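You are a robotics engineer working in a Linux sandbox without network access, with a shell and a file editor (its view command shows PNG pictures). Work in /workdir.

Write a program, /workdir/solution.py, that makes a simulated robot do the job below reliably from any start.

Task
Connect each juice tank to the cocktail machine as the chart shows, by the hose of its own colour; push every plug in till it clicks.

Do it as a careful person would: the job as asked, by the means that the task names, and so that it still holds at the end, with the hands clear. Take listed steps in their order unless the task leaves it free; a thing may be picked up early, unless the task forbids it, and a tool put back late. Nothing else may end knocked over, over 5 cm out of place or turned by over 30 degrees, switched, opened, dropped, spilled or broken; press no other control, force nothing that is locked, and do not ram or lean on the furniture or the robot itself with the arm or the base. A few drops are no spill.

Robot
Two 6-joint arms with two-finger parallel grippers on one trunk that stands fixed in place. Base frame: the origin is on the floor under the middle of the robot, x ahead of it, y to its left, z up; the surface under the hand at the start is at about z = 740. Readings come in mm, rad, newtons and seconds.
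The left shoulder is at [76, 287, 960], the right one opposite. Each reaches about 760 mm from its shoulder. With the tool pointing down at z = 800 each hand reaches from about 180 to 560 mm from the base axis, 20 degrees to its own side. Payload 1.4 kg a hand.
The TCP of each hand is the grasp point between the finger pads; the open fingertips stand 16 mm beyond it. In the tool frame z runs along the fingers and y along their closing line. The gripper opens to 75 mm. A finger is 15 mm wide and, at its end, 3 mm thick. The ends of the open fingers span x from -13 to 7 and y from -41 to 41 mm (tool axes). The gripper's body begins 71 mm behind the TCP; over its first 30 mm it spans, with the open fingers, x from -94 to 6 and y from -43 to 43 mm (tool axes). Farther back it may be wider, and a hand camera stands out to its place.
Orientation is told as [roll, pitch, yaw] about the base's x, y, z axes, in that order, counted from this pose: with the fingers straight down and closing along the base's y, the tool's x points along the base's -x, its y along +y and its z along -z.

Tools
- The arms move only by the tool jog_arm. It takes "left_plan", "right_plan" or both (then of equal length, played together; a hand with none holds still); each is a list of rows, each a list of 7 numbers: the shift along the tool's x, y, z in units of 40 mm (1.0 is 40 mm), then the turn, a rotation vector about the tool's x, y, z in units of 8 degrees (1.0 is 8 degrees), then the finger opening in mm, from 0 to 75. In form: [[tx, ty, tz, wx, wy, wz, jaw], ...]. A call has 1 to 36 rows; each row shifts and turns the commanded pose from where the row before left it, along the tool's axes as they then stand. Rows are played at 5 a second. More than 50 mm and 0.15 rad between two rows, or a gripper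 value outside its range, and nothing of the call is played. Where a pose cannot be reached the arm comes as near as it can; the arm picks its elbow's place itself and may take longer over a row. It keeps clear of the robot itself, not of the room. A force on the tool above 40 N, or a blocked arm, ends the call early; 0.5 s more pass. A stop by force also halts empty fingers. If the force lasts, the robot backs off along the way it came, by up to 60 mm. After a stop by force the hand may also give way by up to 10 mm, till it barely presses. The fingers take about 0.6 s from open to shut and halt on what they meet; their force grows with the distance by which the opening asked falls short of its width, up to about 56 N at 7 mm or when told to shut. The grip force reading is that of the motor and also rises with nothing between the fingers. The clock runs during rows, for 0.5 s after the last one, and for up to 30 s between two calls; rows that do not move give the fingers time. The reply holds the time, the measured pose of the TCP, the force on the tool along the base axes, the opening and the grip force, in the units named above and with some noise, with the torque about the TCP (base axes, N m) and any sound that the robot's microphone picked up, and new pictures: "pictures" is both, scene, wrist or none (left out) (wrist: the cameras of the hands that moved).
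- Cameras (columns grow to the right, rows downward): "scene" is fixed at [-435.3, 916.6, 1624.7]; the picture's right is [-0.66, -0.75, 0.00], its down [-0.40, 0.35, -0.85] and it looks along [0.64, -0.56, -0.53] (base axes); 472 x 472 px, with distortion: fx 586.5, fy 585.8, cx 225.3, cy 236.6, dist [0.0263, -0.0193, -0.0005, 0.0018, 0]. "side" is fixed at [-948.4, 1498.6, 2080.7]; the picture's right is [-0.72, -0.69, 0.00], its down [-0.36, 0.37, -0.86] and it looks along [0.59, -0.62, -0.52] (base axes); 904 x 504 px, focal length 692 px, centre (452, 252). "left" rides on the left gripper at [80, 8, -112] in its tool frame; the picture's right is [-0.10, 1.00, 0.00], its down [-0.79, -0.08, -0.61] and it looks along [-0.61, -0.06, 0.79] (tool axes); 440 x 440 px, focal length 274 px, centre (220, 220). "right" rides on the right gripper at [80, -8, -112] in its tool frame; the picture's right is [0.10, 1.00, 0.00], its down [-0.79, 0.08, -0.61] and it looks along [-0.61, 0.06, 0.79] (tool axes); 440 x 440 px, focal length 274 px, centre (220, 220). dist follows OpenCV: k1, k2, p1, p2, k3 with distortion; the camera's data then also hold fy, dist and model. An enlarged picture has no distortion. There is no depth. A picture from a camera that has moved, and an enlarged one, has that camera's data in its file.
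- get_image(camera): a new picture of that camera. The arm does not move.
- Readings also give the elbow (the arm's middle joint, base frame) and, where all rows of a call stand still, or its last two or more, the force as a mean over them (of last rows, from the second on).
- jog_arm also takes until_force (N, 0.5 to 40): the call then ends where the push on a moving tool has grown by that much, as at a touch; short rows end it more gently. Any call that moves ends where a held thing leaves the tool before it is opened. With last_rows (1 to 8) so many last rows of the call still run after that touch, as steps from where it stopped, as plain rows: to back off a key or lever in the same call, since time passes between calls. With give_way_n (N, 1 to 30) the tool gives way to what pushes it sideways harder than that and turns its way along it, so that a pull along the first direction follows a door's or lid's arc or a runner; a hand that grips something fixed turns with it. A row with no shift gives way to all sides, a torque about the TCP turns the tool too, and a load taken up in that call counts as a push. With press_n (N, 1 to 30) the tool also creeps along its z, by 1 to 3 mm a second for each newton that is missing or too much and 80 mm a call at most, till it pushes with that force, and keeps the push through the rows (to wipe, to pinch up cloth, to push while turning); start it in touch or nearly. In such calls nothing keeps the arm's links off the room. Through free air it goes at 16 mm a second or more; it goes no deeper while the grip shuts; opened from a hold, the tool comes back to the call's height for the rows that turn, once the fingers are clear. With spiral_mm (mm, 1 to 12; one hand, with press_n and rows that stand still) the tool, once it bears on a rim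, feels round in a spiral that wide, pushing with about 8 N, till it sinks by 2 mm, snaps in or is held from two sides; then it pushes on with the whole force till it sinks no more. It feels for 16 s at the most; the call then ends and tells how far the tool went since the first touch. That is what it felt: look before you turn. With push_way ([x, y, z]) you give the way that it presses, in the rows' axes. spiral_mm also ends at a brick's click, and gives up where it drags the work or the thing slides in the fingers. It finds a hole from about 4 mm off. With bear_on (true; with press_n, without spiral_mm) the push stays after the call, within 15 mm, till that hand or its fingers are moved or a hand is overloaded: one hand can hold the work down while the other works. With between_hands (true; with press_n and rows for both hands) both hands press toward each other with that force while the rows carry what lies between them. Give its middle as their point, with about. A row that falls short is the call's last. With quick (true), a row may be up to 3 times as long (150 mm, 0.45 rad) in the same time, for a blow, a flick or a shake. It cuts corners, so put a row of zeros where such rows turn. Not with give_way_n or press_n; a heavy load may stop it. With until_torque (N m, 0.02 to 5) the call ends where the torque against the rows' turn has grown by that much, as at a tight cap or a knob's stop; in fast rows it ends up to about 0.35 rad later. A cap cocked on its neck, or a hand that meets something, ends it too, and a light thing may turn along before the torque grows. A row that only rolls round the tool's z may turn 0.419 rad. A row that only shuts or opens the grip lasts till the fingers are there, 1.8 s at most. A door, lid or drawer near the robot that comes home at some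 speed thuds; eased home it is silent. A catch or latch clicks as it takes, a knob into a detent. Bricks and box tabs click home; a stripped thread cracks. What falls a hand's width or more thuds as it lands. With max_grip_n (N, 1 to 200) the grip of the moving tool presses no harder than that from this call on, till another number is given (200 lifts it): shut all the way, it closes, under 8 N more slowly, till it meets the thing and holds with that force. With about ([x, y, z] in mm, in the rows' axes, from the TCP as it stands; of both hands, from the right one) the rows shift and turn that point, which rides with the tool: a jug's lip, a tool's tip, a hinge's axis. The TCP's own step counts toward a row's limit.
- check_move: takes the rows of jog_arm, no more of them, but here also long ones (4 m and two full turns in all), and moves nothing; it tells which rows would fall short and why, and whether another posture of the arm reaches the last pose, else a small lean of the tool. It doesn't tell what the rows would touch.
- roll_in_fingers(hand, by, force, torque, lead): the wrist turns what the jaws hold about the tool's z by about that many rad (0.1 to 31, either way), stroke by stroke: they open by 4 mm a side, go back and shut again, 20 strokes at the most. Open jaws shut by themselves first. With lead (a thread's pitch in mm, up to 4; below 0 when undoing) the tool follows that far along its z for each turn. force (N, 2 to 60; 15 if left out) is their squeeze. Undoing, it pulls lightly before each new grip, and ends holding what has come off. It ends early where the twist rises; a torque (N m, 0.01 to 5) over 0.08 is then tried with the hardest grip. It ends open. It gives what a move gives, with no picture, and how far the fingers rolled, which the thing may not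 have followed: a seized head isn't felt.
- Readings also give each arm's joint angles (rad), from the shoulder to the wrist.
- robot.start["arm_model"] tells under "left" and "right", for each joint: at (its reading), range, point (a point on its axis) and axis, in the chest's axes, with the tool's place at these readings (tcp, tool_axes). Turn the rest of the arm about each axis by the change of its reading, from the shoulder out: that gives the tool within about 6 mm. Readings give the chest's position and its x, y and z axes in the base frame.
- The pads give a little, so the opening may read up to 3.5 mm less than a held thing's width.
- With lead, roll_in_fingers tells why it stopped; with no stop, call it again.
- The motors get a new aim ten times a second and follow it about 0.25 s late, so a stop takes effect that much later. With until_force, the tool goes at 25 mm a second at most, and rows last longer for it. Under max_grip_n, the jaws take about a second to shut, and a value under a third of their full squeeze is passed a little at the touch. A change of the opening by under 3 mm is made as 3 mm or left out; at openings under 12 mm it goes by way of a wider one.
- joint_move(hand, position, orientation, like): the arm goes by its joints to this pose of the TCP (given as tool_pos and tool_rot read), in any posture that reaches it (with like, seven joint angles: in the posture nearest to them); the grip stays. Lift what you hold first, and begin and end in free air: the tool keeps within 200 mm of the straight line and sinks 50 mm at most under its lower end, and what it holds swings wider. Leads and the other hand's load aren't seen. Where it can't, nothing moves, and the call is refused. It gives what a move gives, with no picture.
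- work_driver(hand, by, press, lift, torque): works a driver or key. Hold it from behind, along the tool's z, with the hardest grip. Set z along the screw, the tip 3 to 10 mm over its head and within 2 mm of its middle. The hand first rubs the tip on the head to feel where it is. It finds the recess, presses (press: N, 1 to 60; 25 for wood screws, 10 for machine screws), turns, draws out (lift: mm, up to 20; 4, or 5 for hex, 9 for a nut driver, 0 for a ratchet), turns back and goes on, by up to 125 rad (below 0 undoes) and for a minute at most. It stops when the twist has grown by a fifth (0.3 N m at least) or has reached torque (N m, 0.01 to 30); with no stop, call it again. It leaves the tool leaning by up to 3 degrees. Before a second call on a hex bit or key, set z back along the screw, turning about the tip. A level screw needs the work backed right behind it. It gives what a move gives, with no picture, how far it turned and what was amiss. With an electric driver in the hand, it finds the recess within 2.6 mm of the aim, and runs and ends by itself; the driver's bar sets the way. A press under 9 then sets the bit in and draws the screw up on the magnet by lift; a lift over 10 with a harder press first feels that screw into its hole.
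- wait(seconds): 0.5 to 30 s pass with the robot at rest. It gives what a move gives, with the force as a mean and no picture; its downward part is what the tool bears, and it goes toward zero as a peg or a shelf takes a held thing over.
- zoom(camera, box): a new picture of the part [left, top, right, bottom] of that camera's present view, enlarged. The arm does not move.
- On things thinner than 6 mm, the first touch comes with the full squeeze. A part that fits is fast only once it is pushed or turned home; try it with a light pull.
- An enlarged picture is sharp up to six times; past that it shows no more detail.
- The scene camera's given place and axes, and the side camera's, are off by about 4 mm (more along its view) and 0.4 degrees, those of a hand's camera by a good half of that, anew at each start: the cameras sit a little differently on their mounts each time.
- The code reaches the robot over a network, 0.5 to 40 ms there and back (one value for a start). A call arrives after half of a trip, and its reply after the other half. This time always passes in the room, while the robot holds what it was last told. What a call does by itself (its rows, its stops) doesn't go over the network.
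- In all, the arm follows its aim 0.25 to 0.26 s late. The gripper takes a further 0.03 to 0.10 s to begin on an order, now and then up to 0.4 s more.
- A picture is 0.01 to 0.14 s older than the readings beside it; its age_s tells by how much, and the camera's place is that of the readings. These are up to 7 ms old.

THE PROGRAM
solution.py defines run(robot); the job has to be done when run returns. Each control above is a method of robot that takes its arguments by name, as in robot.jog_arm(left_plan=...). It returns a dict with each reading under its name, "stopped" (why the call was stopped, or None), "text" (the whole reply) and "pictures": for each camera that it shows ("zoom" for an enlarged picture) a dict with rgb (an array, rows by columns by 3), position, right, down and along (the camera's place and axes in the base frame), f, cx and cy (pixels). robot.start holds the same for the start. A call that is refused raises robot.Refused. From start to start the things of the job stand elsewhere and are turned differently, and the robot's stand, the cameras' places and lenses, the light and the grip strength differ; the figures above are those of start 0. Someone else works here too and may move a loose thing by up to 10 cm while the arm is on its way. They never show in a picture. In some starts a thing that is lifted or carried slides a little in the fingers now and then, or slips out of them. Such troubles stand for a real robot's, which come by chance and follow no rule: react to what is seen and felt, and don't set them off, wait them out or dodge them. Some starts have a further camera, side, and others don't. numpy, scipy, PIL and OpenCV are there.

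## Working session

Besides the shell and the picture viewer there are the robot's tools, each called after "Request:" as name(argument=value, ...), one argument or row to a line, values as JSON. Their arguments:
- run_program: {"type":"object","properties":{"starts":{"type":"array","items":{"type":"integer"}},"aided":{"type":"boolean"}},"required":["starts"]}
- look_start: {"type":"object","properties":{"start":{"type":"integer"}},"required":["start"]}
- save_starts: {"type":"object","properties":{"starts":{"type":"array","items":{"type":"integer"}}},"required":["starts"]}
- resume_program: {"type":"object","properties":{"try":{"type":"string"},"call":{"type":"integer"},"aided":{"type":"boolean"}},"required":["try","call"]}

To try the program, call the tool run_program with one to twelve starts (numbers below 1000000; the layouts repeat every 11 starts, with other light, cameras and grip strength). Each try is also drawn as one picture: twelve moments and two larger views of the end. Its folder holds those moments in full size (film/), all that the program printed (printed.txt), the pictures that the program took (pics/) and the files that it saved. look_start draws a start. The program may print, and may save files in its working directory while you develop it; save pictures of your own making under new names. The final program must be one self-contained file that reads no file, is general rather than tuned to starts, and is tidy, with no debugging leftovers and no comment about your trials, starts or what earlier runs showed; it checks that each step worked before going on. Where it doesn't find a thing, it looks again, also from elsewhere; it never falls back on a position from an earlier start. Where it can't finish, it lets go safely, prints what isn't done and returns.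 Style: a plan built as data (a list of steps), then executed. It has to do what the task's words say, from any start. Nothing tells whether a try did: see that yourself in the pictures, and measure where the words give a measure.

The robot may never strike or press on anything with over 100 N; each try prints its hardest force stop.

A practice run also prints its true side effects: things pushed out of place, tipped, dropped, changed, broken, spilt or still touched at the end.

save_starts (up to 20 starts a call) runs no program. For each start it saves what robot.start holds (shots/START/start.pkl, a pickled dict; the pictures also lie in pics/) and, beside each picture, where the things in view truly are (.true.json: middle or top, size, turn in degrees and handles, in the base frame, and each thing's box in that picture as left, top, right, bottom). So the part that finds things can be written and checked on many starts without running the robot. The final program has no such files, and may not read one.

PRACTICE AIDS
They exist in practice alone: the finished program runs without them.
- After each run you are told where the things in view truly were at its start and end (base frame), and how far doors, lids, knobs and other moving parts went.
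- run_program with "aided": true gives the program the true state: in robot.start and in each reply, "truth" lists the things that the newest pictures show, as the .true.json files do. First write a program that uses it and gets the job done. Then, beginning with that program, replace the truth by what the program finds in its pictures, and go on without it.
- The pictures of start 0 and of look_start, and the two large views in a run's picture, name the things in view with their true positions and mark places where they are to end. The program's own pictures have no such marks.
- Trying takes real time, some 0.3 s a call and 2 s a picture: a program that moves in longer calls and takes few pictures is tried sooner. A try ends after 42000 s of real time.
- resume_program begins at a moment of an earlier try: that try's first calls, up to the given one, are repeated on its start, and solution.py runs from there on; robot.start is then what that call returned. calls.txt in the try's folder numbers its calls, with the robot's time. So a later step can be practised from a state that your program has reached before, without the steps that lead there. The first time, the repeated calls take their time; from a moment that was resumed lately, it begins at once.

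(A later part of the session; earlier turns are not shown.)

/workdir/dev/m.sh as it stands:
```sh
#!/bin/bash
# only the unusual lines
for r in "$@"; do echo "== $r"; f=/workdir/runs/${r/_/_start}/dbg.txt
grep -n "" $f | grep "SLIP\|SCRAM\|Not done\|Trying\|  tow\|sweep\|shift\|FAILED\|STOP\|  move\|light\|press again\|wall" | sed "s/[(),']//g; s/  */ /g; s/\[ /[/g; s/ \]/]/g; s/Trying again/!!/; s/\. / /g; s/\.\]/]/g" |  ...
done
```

Request:
run_program(
  starts=[16,201,203,207,211,212,219],
  aided=true,
)

```text
start 16: the program ran to its end; ended at 1637 s after 1220 calls; force stops 0; side effects: none; picture: runs/034_start16/film.png
truly, at the start (base frame, mm): green hose middle [288.0, 340.0, 744.0]; green hose plug middle [400.0, 375.0, 748.0], turned -87.0 degrees; green hose plug middle [402.0, 316.0, 748.0], turned -87.0 degrees; red hose middle [302.0, 219.0, 746.0]; red hose plug middle [413.0, 269.0, 748.0], turned -78.0 degrees; red hose plug middle [413.0, 216.0, 749.0], turned -75.0 degrees; orange hose middle [298.0, 127.0, 746.0]; orange hose plug middle [412.0, 118.0, 748.0], turned -109.0 degrees; orange hose plug middle [402.0, 74.0, 748.0], turned -104.0 degrees; yellow hose middle [260.0, -11.0, 744.0]; yellow hose plug middle [357.0, -78.0, 748.0], turned -110.0 degrees; yellow hose plug middle [377.0, -21.0, 748.0], turned -110.0 degrees; blue hose middle [298.0, -201.0, 744.0]; blue hose plug middle [403.0, -252.0, 748.0], turned -101.0 degrees; blue hose plug middle [415.0, -194.0, 748.0], turned -101.0 degrees; purple hose middle [254.0, -324.0, 744.0]
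truly, at the end (base frame, mm): green hose middle [368.0, 204.0, 766.0]; green hose plug middle [476.0, 312.0, 780.0], turned -92.0 degrees; green hose plug middle [462.0, 76.0, 780.0], turned -95.0 degrees; red hose middle [365.0, 116.0, 765.0]; red hose plug middle [471.0, 232.0, 780.0], turned -92.0 degrees; red hose plug middle [457.0, -14.0, 780.0], turned -95.0 degrees; orange hose middle [356.0, 52.0, 763.0]; orange hose plug middle [467.0, 153.0, 780.0], turned -93.0 degrees; orange hose plug middle [454.0, -59.0, 780.0], turned -94.0 degrees; yellow hose middle [354.0, -91.0, 766.0]; yellow hose plug middle [444.0, -226.0, 780.0], turned -94.0 degrees; yellow hose plug middle [459.0, 30.0, 780.0], turned -93.0 degrees; blue hose middle [339.0, -198.0, 763.0]; blue hose plug middle [439.0, -306.0, 780.0], turned -93.0 degrees; blue hose plug middle [451.0, -105.0, 780.0], turned -93.0 degrees; purple hose middle [340.0, -261.0, 765.0]

start 201: the program ran to its end; ended at 1509 s after 1139 calls; force stops 0; side effects: none; picture: runs/034_start201/film.png
truly, at the start (base frame, mm): green hose middle [297.0, 370.0, 744.0]; green hose plug middle [403.0, 420.0, 748.0], turned -79.0 degrees; green hose plug middle [414.0, 361.0, 748.0], turned -79.0 degrees; red hose middle [277.0, 157.0, 744.0]; red hose plug middle [375.0, 221.0, 748.0], turned -72.0 degrees; red hose plug middle [394.0, 164.0, 748.0], turned -72.0 degrees; orange hose middle [301.0, 19.0, 744.0]; orange hose plug middle [397.0, 87.0, 748.0], turned -70.0 degrees; orange hose plug middle [418.0, 30.0, 748.0], turned -70.0 degrees; yellow hose middle [281.0, -97.0, 744.0]; yellow hose plug middle [398.0, -104.0, 748.0], turned -79.0 degrees; yellow hose plug middle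 [387.0, -45.0, 748.0], turned -79.0 degrees; blue hose middle [280.0, -238.0, 746.0]; blue hose plug middle [371.0, -165.0, 749.0], turned -37.0 degrees; blue hose plug middle [333.0, -138.0, 748.0], turned -43.0 degrees; purple hose middle [284.0, -281.0, 746.0]
truly, at the end (base frame, mm): green hose middle [359.0, 257.0, 765.0]; green hose plug middle [458.0, 374.0, 780.0], turned -88.0 degrees; green hose plug middle [461.0, 137.0, 780.0], turned -91.0 degrees; red hose middle [362.0, 170.0, 763.0]; red hose plug middle [460.0, 294.0, 780.0], turned -88.0 degrees; red hose plug middle [462.0, 47.0, 780.0], turned -91.0 degrees; orange hose middle [357.0, 105.0, 761.0]; orange hose plug middle [461.0, 214.0, 780.0], turned -88.0 degrees; orange hose plug middle [463.0, 2.0, 780.0], turned -90.0 degrees; yellow hose middle [365.0, -37.0, 766.0]; yellow hose plug middle [465.0, -166.0, 780.0], turned -91.0 degrees; yellow hose plug middle [462.0, 91.0, 780.0], turned -88.0 degrees; blue hose middle [358.0, -145.0, 762.0]; blue hose plug middle [465.0, -246.0, 780.0], turned -89.0 degrees; blue hose plug middle [463.0, -44.0, 780.0], turned -88.0 degrees; purple hose middle [362.0, -207.0, 764.0]

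start 203: the program ran to its end; ended at 1720 s after 1283 calls; force stops 1, the hardest at 40 N; side effects: none; picture: runs/034_start203/film.png
truly, at the start (base frame, mm): green hose middle [288.0, 340.0, 744.0]; green hose plug middle [400.0, 375.0, 748.0], turned -87.0 degrees; green hose plug middle [402.0, 316.0, 748.0], turned -87.0 degrees; red hose middle [302.0, 219.0, 746.0]; red hose plug middle [413.0, 269.0, 748.0], turned -78.0 degrees; red hose plug middle [413.0, 216.0, 749.0], turned -75.0 degrees; orange hose middle [298.0, 127.0, 746.0]; orange hose plug middle [412.0, 118.0, 748.0], turned -109.0 degrees; orange hose plug middle [402.0, 74.0, 748.0], turned -104.0 degrees; yellow hose middle [260.0, -11.0, 744.0]; yellow hose plug middle [357.0, -78.0, 748.0], turned -110.0 degrees; yellow hose plug middle [377.0, -21.0, 748.0], turned -110.0 degrees; blue hose middle [298.0, -201.0, 744.0]; blue hose plug middle [403.0, -252.0, 748.0], turned -101.0 degrees; blue hose plug middle [415.0, -194.0, 748.0], turned -101.0 degrees; purple hose middle [254.0, -324.0, 744.0]
truly, at the end (base frame, mm): green hose middle [368.0, 204.0, 766.0]; green hose plug middle [476.0, 312.0, 780.0], turned -92.0 degrees; green hose plug middle [462.0, 76.0, 780.0], turned -95.0 degrees; red hose middle [364.0, 116.0, 765.0]; red hose plug middle [471.0, 232.0, 780.0], turned -92.0 degrees; red hose plug middle [457.0, -14.0, 780.0], turned -95.0 degrees; orange hose middle [356.0, 52.0, 761.0]; orange hose plug middle [466.0, 152.0, 780.0], turned -92.0 degrees; orange hose plug middle [454.0, -59.0, 780.0], turned -94.0 degrees; yellow hose middle [354.0, -93.0, 767.0]; yellow hose plug middle [444.0, -226.0, 780.0], turned -95.0 degrees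; yellow hose plug middle [459.0, 30.0, 780.0], turned -92.0 degrees; blue hose middle [339.0, -197.0, 765.0]; blue hose plug middle [440.0, -306.0, 780.0], turned -94.0 degrees; blue hose plug middle [452.0, -105.0, 780.0], turned -93.0 degrees; purple hose middle [339.0, -261.0, 766.0]

start 207: the program ran to its end; ended at 1235 s after 964 calls; force stops 1, the hardest at 40 N; side effects: none; picture: runs/034_start207/film.png
truly, at the start (base frame, mm): green hose middle [297.0, 311.0, 744.0]; green hose plug middle [396.0, 375.0, 748.0], turned -71.0 degrees; green hose plug middle [414.0, 318.0, 748.0], turned -73.0 degrees; red hose middle [305.0, 216.0, 747.0]; red hose plug middle [413.0, 192.0, 748.0], turned -117.0 degrees; red hose plug middle [408.0, 171.0, 748.0], turned -100.0 degrees; orange hose middle [253.0, 73.0, 744.0]; orange hose plug middle [370.0, 83.0, 748.0], turned -100.0 degrees; orange hose plug middle [360.0, 24.0, 748.0], turned -100.0 degrees; yellow hose middle [252.0, -139.0, 746.0]; yellow hose plug middle [363.0, -151.0, 749.0], turned -81.0 degrees; yellow hose plug middle [365.0, -106.0, 748.0], turned -88.0 degrees; blue hose middle [278.0, -180.0, 744.0]; blue hose plug middle [367.0, -253.0, 748.0], turned -112.0 degrees; blue hose plug middle [396.0, -200.0, 748.0], turned -115.0 degrees; purple hose middle [276.0, -448.0, 744.0]
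truly, at the end (base frame, mm): green hose middle [358.0, 203.0, 765.0]; green hose plug middle [464.0, 313.0, 780.0], turned -91.0 degrees; green hose plug middle [453.0, 77.0, 780.0], turned -94.0 degrees; red hose middle [356.0, 116.0, 764.0]; red hose plug middle [461.0, 233.0, 780.0], turned -91.0 degrees; red hose plug middle [449.0, -13.0, 780.0], turned -94.0 degrees; orange hose middle [348.0, 51.0, 761.0]; orange hose plug middle [457.0, 153.0, 780.0], turned -92.0 degrees; orange hose plug middle [447.0, -58.0, 780.0], turned -93.0 degrees; yellow hose middle [347.0, -92.0, 766.0]; yellow hose plug middle [440.0, -226.0, 780.0], turned -94.0 degrees; yellow hose plug middle [451.0, 31.0, 780.0], turned -91.0 degrees; blue hose middle [334.0, -198.0, 763.0]; blue hose plug middle [436.0, -306.0, 780.0], turned -93.0 degrees; blue hose plug middle [445.0, -104.0, 780.0], turned -92.0 degrees; purple hose middle [335.0, -261.0, 765.0]

start 211: the program ran to its end; ended at 1467 s after 1104 calls; force stops 0; side effects: none; picture: runs/034_start211/film.png
truly, at the start (base frame, mm): green hose middle [250.0, 377.0, 747.0]; green hose plug middle [349.0, 350.0, 751.0], turned 85.0 degrees; green hose plug middle [340.0, 314.0, 749.0], turned 47.0 degrees; red hose middle [282.0, 221.0, 744.0]; red hose plug middle [391.0, 261.0, 748.0], turned -86.0 degrees; red hose plug middle [398.0, 201.0, 748.0], turned -84.0 degrees; orange hose middle [290.0, 88.0, 744.0]; orange hose plug middle [407.0, 84.0, 748.0], turned -107.0 degrees; orange hose plug middle [390.0, 27.0, 748.0], turned -107.0 degrees; yellow hose middle [258.0, -47.0, 744.0]; yellow hose plug middle [370.0, -81.0, 748.0], turned -93.0 degrees; yellow hose plug middle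 [373.0, -22.0, 748.0], turned -93.0 degrees; blue hose middle [268.0, -178.0, 744.0]; blue hose plug middle [367.0, -242.0, 748.0], turned -108.0 degrees; blue hose plug middle [385.0, -185.0, 748.0], turned -108.0 degrees; purple hose middle [291.0, -418.0, 744.0]
truly, at the end (base frame, mm): green hose middle [358.0, 248.0, 769.0]; green hose plug middle [463.0, 129.0, 780.0], turned 90.0 degrees; green hose plug middle [456.0, 365.0, 780.0], turned 93.0 degrees; red hose middle [363.0, 161.0, 766.0]; red hose plug middle [459.0, 286.0, 780.0], turned -87.0 degrees; red hose plug middle [465.0, 39.0, 780.0], turned -90.0 degrees; orange hose middle [359.0, 96.0, 763.0]; orange hose plug middle [461.0, 206.0, 780.0], turned -87.0 degrees; orange hose plug middle [466.0, -6.0, 780.0], turned -89.0 degrees; yellow hose middle [369.0, -48.0, 767.0]; yellow hose plug middle [470.0, -173.0, 780.0], turned -89.0 degrees; yellow hose plug middle [464.0, 83.0, 780.0], turned -87.0 degrees; blue hose middle [363.0, -153.0, 765.0]; blue hose plug middle [472.0, -254.0, 780.0], turned -89.0 degrees; blue hose plug middle [467.0, -51.0, 780.0], turned -88.0 degrees; purple hose middle [369.0, -216.0, 766.0]

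start 212: the program ran to its end; ended at 1471 s after 1107 calls; force stops 0; side effects: none; picture: runs/034_start212/film.png
truly, at the start (base frame, mm): green hose middle [297.0, 370.0, 744.0]; green hose plug middle [403.0, 420.0, 748.0], turned -79.0 degrees; green hose plug middle [414.0, 361.0, 748.0], turned -79.0 degrees; red hose middle [277.0, 157.0, 744.0]; red hose plug middle [375.0, 221.0, 748.0], turned -72.0 degrees; red hose plug middle [394.0, 164.0, 748.0], turned -72.0 degrees; orange hose middle [301.0, 19.0, 744.0]; orange hose plug middle [397.0, 87.0, 748.0], turned -70.0 degrees; orange hose plug middle [418.0, 31.0, 748.0], turned -70.0 degrees; yellow hose middle [281.0, -97.0, 744.0]; yellow hose plug middle [398.0, -103.0, 748.0], turned -79.0 degrees; yellow hose plug middle [387.0, -45.0, 748.0], turned -79.0 degrees; blue hose middle [286.0, -235.0, 746.0]; blue hose plug middle [363.0, -153.0, 749.0], turned -28.0 degrees; blue hose plug middle [338.0, -136.0, 748.0], turned -43.0 degrees; purple hose middle [284.0, -269.0, 746.0]
truly, at the end (base frame, mm): green hose middle [359.0, 258.0, 766.0]; green hose plug middle [459.0, 374.0, 780.0], turned -88.0 degrees; green hose plug middle [461.0, 137.0, 780.0], turned -91.0 degrees; red hose middle [361.0, 170.0, 765.0]; red hose plug middle [459.0, 294.0, 780.0], turned -88.0 degrees; red hose plug middle [462.0, 47.0, 780.0], turned -91.0 degrees; orange hose middle [357.0, 106.0, 763.0]; orange hose plug middle [461.0, 214.0, 780.0], turned -88.0 degrees; orange hose plug middle [463.0, 2.0, 780.0], turned -90.0 degrees; yellow hose middle [364.0, -36.0, 766.0]; yellow hose plug middle [465.0, -165.0, 780.0], turned -91.0 degrees; yellow hose plug middle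 [462.0, 91.0, 780.0], turned -88.0 degrees; blue hose middle [358.0, -144.0, 763.0]; blue hose plug middle [466.0, -246.0, 780.0], turned -90.0 degrees; blue hose plug middle [463.0, -43.0, 780.0], turned -89.0 degrees; purple hose middle [363.0, -207.0, 765.0]

start 219: the program ran to its end; ended at 1537 s after 1176 calls; force stops 0; side effects: none; picture: runs/034_start219/film.png
truly, at the start (base frame, mm): green hose middle [300.0, 393.0, 744.0]; green hose plug middle [416.0, 376.0, 748.0], turned -113.0 degrees; green hose plug middle [392.0, 321.0, 748.0], turned -113.0 degrees; red hose middle [305.0, 185.0, 744.0]; red hose plug middle [395.0, 261.0, 748.0], turned -65.0 degrees; red hose plug middle [421.0, 206.0, 748.0], turned -66.0 degrees; orange hose middle [322.0, 67.0, 747.0]; orange hose plug middle [429.0, 106.0, 748.0], turned 117.0 degrees; orange hose plug middle [419.0, 58.0, 751.0], turned 75.0 degrees; yellow hose middle [295.0, -136.0, 744.0]; yellow hose plug middle [402.0, -98.0, 748.0], turned -56.0 degrees; yellow hose plug middle [382.0, -55.0, 748.0], turned -60.0 degrees; blue hose middle [292.0, -243.0, 749.0]; blue hose plug middle [411.0, -237.0, 749.0], turned -73.0 degrees; blue hose plug middle [397.0, -189.0, 748.0], turned -78.0 degrees; purple hose middle [237.0, -279.0, 744.0]
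truly, at the end (base frame, mm): green hose middle [375.0, 247.0, 767.0]; green hose plug middle [478.0, 359.0, 780.0], turned -89.0 degrees; green hose plug middle [475.0, 122.0, 780.0], turned -92.0 degrees; red hose middle [376.0, 158.0, 765.0]; red hose plug middle [477.0, 279.0, 780.0], turned -89.0 degrees; red hose plug middle [474.0, 32.0, 780.0], turned -92.0 degrees; orange hose middle [371.0, 93.0, 766.0]; orange hose plug middle [473.0, -13.0, 780.0], turned 88.0 degrees; orange hose plug middle [476.0, 199.0, 780.0], turned 90.0 degrees; yellow hose middle [374.0, -49.0, 767.0]; yellow hose plug middle [471.0, -180.0, 780.0], turned -92.0 degrees; yellow hose plug middle [475.0, 76.0, 780.0], turned -90.0 degrees; blue hose middle [362.0, -158.0, 765.0]; blue hose plug middle [470.0, -261.0, 780.0], turned -91.0 degrees; blue hose plug middle [473.0, -58.0, 780.0], turned -90.0 degrees; purple hose middle [367.0, -219.0, 768.0]
```

```bash
cd /workdir; cat > dev/sum.sh <<'EOF'
#!/bin/bash
for d in /workdir/runs/$1_start*; do s=${d##*start}; echo -n "$s snaps $(grep -c snap $d/dbg.txt): "; /workdir/dev/m.sh $1_$s | grep -v "shift\|SCRAM\|==\|STOP None" | sed 's/^\([0-9]*\): *move \(.\).*/m\2/; s/^\([0-9]*\): *sweep \(.\).*/sw\2/; s/\(press again [0-9]* [0-9]*\..\).*/\1/' | cut -c1-64 | tr '\n' '|'; echo; done
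EOF
chmod +x dev/sum.sh; dev/sum.sh 034; grep "^  gap.*False" runs/034_*/dbg.txt | sed 's/runs.034_start//; s/.dbg.txt//; s/  */ /g' | cut -c1-60 | paste - - 
```

```text
16 snaps 12: mb|mb|mp|mp|mr|mr|mr|mo|my|my|252: SLIP at [-64 152 71]|254:!!: the orange plug has slid in the fingers.|257: tow orange [-36 156] 31 -162+77j 41 41 0.66|281: light 2 2|288: press again 2 2.6|344: light 7 2|351: press again 7 4.0|373: light 8 1|379: press again 8 5.4|swb|416: light 10 2|423: press again 10 3.8|471:wall 3027|
201 snaps 12: mb|mp|mb|mr|mr|160: SLIP at [-64 149 79]|162:!!: the green plug has slid in the fingers.|230: SLIP at [-62 153 72]|232:!!: the orange plug has slid in the fingers.|235: tow orange [-35 155] 31 -168+81j 41 43 0.74|276: light 4 2|283: press again 4 4.1|305: light 9 2|322: light 7 2|329: press again 7 3.8|swb|389: light 10 1|395: press again 10 6.2|402: STOP stopped in row 5 right hand: the arm was blocked; the |445:wall 2778|
203 snaps 12: mp|mb|mb|mo|mo|mr|mo|mr|mo|my|my|191: light 5 1|197: press again 5 6.9|211: press again 5 4.6|225: press again 5 3.8|248: STOP stopped in row 5 left hand: the force on the tool pass|249:!!: the left arm was stopped at [-150 277 17].|328: light 4 1|334: press again 4 5.8|392: light 8 2|399: press again 8 3.4|418: light 11 2|425: press again 11 3.4|swb|449: tow blue [-52 -198] 28 -184-155j -28 58 0.64|506:wall 3118|
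207 snaps 12: mb|mb|mo|86: light 6 1|92: press again 6 5.5|148: light 3 1|154: press again 3 7.2|163: STOP stopped in row 5 left hand: the arm was blocked; the c|165: STOP stopped in row 9 left hand: the force on the tool pass|202: STOP stopped in row 4 left hand: the arm was blocked; the c|287: light 8 1|293: press again 8 5.7|312: light 11 2|319: press again 11 3.7|326: STOP stopped in row 4 right hand: the arm was blocked; the |swb|387:wall 2278|
211 snaps 12: mb|mb|mg|my|my|my|my|111: SLIP at [-85 -38 59]|my|191: light 0 1|197: press again 0 5.8|222: STOP stopped in row 4 left hand: the arm was blocked; the c|236: SLIP at [-60 76 79]|237: SLIP at [-62 155 72]|239:!!: the orange plug has slid in the fingers.|249: light 2 2|256: press again 2 4.1|276: light 4 2|283: press again 4 4.0|306: light 9 1|312: press again 9 5.7|swb|swb|435:wall 2657|
212 snaps 12: mb|mp|mp|mr|mr|my|mb|my|171: light 5 1|177: press again 5 5.4|207: STOP stopped in row 5 left hand: the arm was blocked; the c|241: light 1 1|247: press again 1 6.3|254: STOP stopped in row 4 left hand: the arm was blocked; the c|271: STOP stopped in row 5 left hand: the arm was blocked; the c|303: light 9 2|310: press again 9 3.9|349: light 8 2|swb|442:wall 2863|
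219 snaps 12: mb|mp|mp|mb|mb|mo|mr|mr|133: light 6 2|140: press again 6 3.8|173: SLIP at [-62 58 77]|175:!!: the red plug has slid in the fingers.|251: light 1 2|258: press again 1 4.8|265: STOP stopped in row 5 left hand: the arm was blocked; the c|301: SLIP at [-65 35 68]|303:!!: the yellow plug has slid in the fingers.|306: tow yellow [-45 48] 31 -194+58j 3 44 0.68|312:!!: the left arm was stopped on its way.|340: light 9 2|347: press again 9 3.7|367: light 7 1|373: press again 7 5.6|470:wall 2855|
16: gap 2 1.0 [-2.62 -0.47 0.04] 0.95 False	16: gap 7 1.0 [-4.07 0.24 0.01] 1.0 False
16: gap 8 1.0 [-5.47 -0.05 -0.03] 0.95 False	16: gap 10 1.0 [-3.89 0.23 0.02] 0.8 False
201: gap 4 1.0 [-4.13 -0.49 0.03] 1.0 False	201: gap 7 1.0 [-3.81 -0.39 0.03] 1.0 False
201: gap 10 1.0 [-6.2 1.25 0. ] 0.95 False	203: gap 5 1.0 [-6.94 0.2 -0.04] 1.0 False
203: gap 5 1.0 [-4.63 -0.12 -0.02] 1.0 False	203: gap 5 1.0 [-3.9 0.1 -0.01] 1.0 False
203: gap 4 1.0 [-5.83 0.22 0. ] 1.0 False	203: gap 8 1.0 [-3.5 -0.12 0.01] 1.0 False
203: gap 11 1.0 [-3.45 1.45 0.04] 0.75 False	207: gap 6 1.0 [-5.51 -0.18 0. ] 1.0 False
207: gap 3 1.0 [-7.29 0.34 -0.06] 1.0 False	207: gap 8 1.0 [-5.79 -0.04 -0.01] 1.0 False
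207: gap 11 1.0 [-3.74 1.12 0.03] 0.75 False	211: gap 0 1.0 [-5.81 -1.69 0.02] 0.85 False
211: gap 2 1.0 [-4.12 -1.04 0.01] 0.85 False	211: gap 4 1.0 [-4.05 -0.29 0.01] 1.0 False
211: gap 9 1.0 [-5.76 1.73 0. ] 0.65 False	212: gap 5 1.0 [-5.42 0.11 0.02] 1.0 False
212: gap 1 1.0 [-6.33 -1.72 -0.02] 0.7 False	212: gap 9 1.0 [-3.94 0.96 0.01] 0.95 False
219: gap 6 1.0 [-3.81 -0.32 0.01] 1.0 False	219: gap 1 1.0 [-4.81 -1.07 0.01] 0.75 False
219: gap 9 1.0 [-3.78 0.92 0.01] 0.75 False	219: gap 7 1.0 [-5.62 -0.15 0.01] 1.0 False
```

```bash
cd /workdir && sed -n '197,256p' runs/034_start203/dbg.txt | grep -v scan | sed 's/  */ /g' | cut -c1-150; echo; sed -n '154,167p' runs/034_start207/dbg.txt | sed 's/  */ /g' | cut -c1-130; echo; sed -n '306,312p' runs/034_start219/dbg.txt | sed 's/  */ /g' | cut -c1-130
```

```text
 press again 5 6.937528756833313
 down n552 [-28.3 17.8 53.5] p47 F [-0. 2. 2.] o 26.9 [ 3.9 -4.9 6.2]
 down n553 [-28.2 18.4 51.5] p48 F [-0. -1. 1.] o 26.9 [ 4.1 -4.4 4.4]
 down n554 [-32.4 22.8 45.5] p48 F [ 1. -0. 2.] o 26.9 [-0.1 0. -1.7]
 shut n555 [-32.2 22.8 45.6] p48 F [-0. 0. 2.] o 16.0
 touch n555 [-32.2 22.8 45.6] p48 F [-0. 0. 2.] o 16.0 [7.3 0.2 0.2]
 push 8 n556 [-28.8 25.1 46.8] p48 F [-8. 3. 1.] o 16.0 [10.8 2.9 1.7] 
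 push 15 n557 [-25.2 26.3 46.9] p49 F [-17. 5. 3.] o 16.0 [14.3 4.5 2.1] 
 push 26 n558 [-22. 27.8 48.3] p49 F [-26. 6. 1.] o 16.0 [17.5 6.4 3.9] 
 push 36 n559 [-20.1 29.3 48.7] p50 F [-33. 4. 4.] o 16.0 [19.5 8.2 4.4] 
 push 42 n560 [-19.4 30.3 48.3] p50 F [-38. 4. 7.] o 16.0 [20.2 9.2 4.1] 
 eased n562 [-28.4 24.5 45.7] p49 F [ 0. -0. 1.] o 16.0 [11.1 2.2 1. ]
 gap 5 1.0 [-4.63 -0.12 -0.02] 1.0 False
 press again 5 4.631072126362316
 down n574 [-27.2 19.6 52.3] p47 F [-1. 1. 2.] o 26.9 [ 2.7 -3. 5. ]
 down n575 [-24. 16.6 53.8] p48 F [-0. 0. 1.] o 26.9 [ 6. -6.2 6.7]
 down n576 [-31.8 24.1 43.7] p47 F [ 1. -0. 2.] o 26.9 [-1.9 1.4 -3.6]
 shut n577 [-32.1 21.8 44.1] p47 F [ 1. -1. 0.] o 16.0
 touch n577 [-32.1 21.8 44.1] p47 F [ 1. -1. 0.] o 16.0 [ 9.1 -1. 0.5]
 push 8 n578 [-28.5 23.8 45.4] p48 F [-5. 1. -1.] o 16.0 [12.7 1.5 2.1] 
 push 15 n579 [-26.6 25.1 45.4] p48 F [-15. 3. 3.] o 16.0 [14.6 2.9 2.2] 
 push 26 n580 [-23.9 26.7 46.2] p48 F [-23. 4. 2.] o 16.0 [17.3 4.9 3.2] 
 push 36 n581 [-22. 28.3 47.2] p49 F [-30. 2. 3.] o 16.0 [19.3 6.9 4.5] 
 push 42 n582 [-21.4 29.2 46.5] p49 F [-36. 3. 8.] o 16.0 [19.9 7.8 3.8] 
 eased n584 [-30. 23.3 44.3] p48 F [-0. 0. 2.] o 16.0 [11.3 0.6 1.1]
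 gap 5 1.0 [-3.9 0.1 -0.01] 1.0 False
 press again 5 3.8990201449988184
 down n597 [-24.8 19.1 53.4] p47 F [-2. 1. 2.] o 26.9 [ 4.4 -3.6 6.2]
 down n598 [-26.2 20.2 50.5] p48 F [ 1. -0. 3.] o 26.9 [ 3.1 -2.6 3.3]
 down n599 [-28.1 22.1 47.5] p48 F [ 1. -1. 3.] o 26.9 [ 1.2 -0.7 0.3]
 shut n600 [-28.3 22.4 47.1] p48 F [0. 0. 2.] o 16.0
 touch n600 [-28.3 22.4 47.1] p48 F [0. 0. 2.] o 16.0 [ 9.9 -0.3 -0.3]
 push 8 n601 [-24.8 25. 48.4] p48 F [-5. 1. -1.] o 16.0 [13.5 2.8 1.3] 
 push 15 n602 [-23.3 26.2 48.7] p48 F [-17. 4. 4.] o 16.0 [15. 4.2 1.7] 
 push 26 n603 [-18.5 27.7 49.8] p49 F [-22. 3. 1.] o 16.0 [19.9 6.2 3.4] 
 push 36 n604 [-15.3 29.3 50.1] p50 F [-30. 2. 3.] o 16.0 [23.1 8.1 4. ] snap
 eased n606 [-23.2 24.6 47.3] p49 F [ 0. -1. 0.] o 16.0 [15.2 2.4 0.8]
 gap 5 0.86 [-0.5 0. 0.04] 1.0 True
STEP clear ['red', 142, 182] call 612
STEP clear ['orange', 52, 82] call 615
STEP arrange [350] call 618
 survey 350 [('g', 274, 328, 0)]
STEP connect ['green', 3] call 627
 hover [-133.86 273.7 8.56] -12 0 0.88 True -2.0 46.0 0.0 -0.0 27.0 0.0 0.0
 STOP stopped in row 5 (left hand): the force on the tool passed its limit at 40 N (the readings are from after the stop); the commanded pose is now t
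Trying again: the left arm was stopped at [-150. 277. 17.].
 STOP None stops so far: 1, the hardest at 40 N
 hover [-133.74 273.82 8.54] -12 0 0.94 True -2.0 46.0 0.0 -0.0 27.0 0.0 6.0
 down n661 [-149. 276.8 16.5] p45 F [-3. 1. 9.] o 26.9 [-4.5 0.8 -0.1]
 shut n662 [-147.8 277. 16.4] p45 F [-3. 2. 7.] o 16.0
 lifted n663 [-146.6 277.1 36.6] p45 F [-1. 0. -3.] o 16.0

 press again 3 7.287125833355752
 down n433 [-27.8 108.5 52.8] p47 F [-1. 2. 2.] o 27.2 [ 4.7 -4.1 5.4]
 down n434 [-26.8 107.7 52.2] p48 F [0. 0. 1.] o 27.2 [ 5.8 -5. 5. ]
 down n435 [-32.7 112.1 47. ] p48 F [ 1. -1. 1.] o 27.2 [-0.1 -0.6 -0.2]
 shut n436 [-32.8 112.2 46.9] p48 F [-0. -0. 2.] o 15.5
 touch n436 [-32.8 112.2 46.9] p48 F [-0. -0. 2.] o 15.5 [ 6.6 -0.5 -0.1]
 push 8 n437 [-29.6 114.5 48.1] p48 F [-7. 3. -1.] o 15.5 [9.9 2.3 1.5] 
 push 15 n438 [-26.5 115.4 48.7] p48 F [-17. 4. 2.] o 15.5 [13. 3.6 2.3] 
 push 26 n439 [-23.4 116.9 49.9] p49 F [-25. 4. 2.] o 15.5 [16.1 5.5 3.8] 
 STOP stopped in row 5 (left hand): the arm was blocked; the commanded pose is now the measured one stopped in row 5 (left hand): 
 push 36 n441 [-28.7 113.8 46.9] p48 F [ 1. -1. 1.] o 15.5 [10.8 1.6 0.3] 
 STOP stopped in row 9 (left hand): the force on the tool passed its limit at 40 N (the readings are from after the stop); the com
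 push 42 n443 [-23.8 113.8 48.9] p49 F [-1. -1. -0.] o 15.5 [15.8 1.7 3.1] snap
 eased n445 [-24.3 113.1 48.8] p49 F [-1. -0. 2.] o 15.5 [15.4 0.8 3.1]

 tow yellow [-45. 48.] 31 (-194+58j) 3 44 0.68
 down n827 [-189.6 53.5 20. ] p2 F [1. 0. 2.] o 26.9 [ 4.5 -4.9 3. ]
 down n828 [-191.8 55.4 17.3] p2 F [ 4. -1. 7.] o 26.9 [ 2.3 -3.1 0.3]
 shut n829 [-192.6 62.8 17. ] p1 F [4. 0. 8.] o 5.8
 lifted n830 [-192.7 64. 34.9] p1 F [ 0. 0. -2.] o 5.8
 STOP None stops so far: 1
Trying again: the left arm was stopped on its way.
```

```bash
cd /workdir && python3 dev/final.py && cp solution.py tmp/final_v10.py && python3 -c "import solution" && grep -n -i "dbg\|truth\|pickle\|open(\|print(\|trial\|start [0-9]" solution.py | cut -c1-140; md5sum solution.py
```

```text
unused ['_', '_eye', 'run', '__init__']
undefined set()
lines 1705 long [] prints 4
1619:            print(f"Trying again: {trouble}.")
1698:            print(f"Left to the last checks: {trouble}.")
1702:        print(f"Not done: {trouble}.")
1704:        print(f"All twelve plugs are home; {len(job.clicked)} were heard to click.")
70687c65188cc50b3fbe78213be85448  solution.py
```

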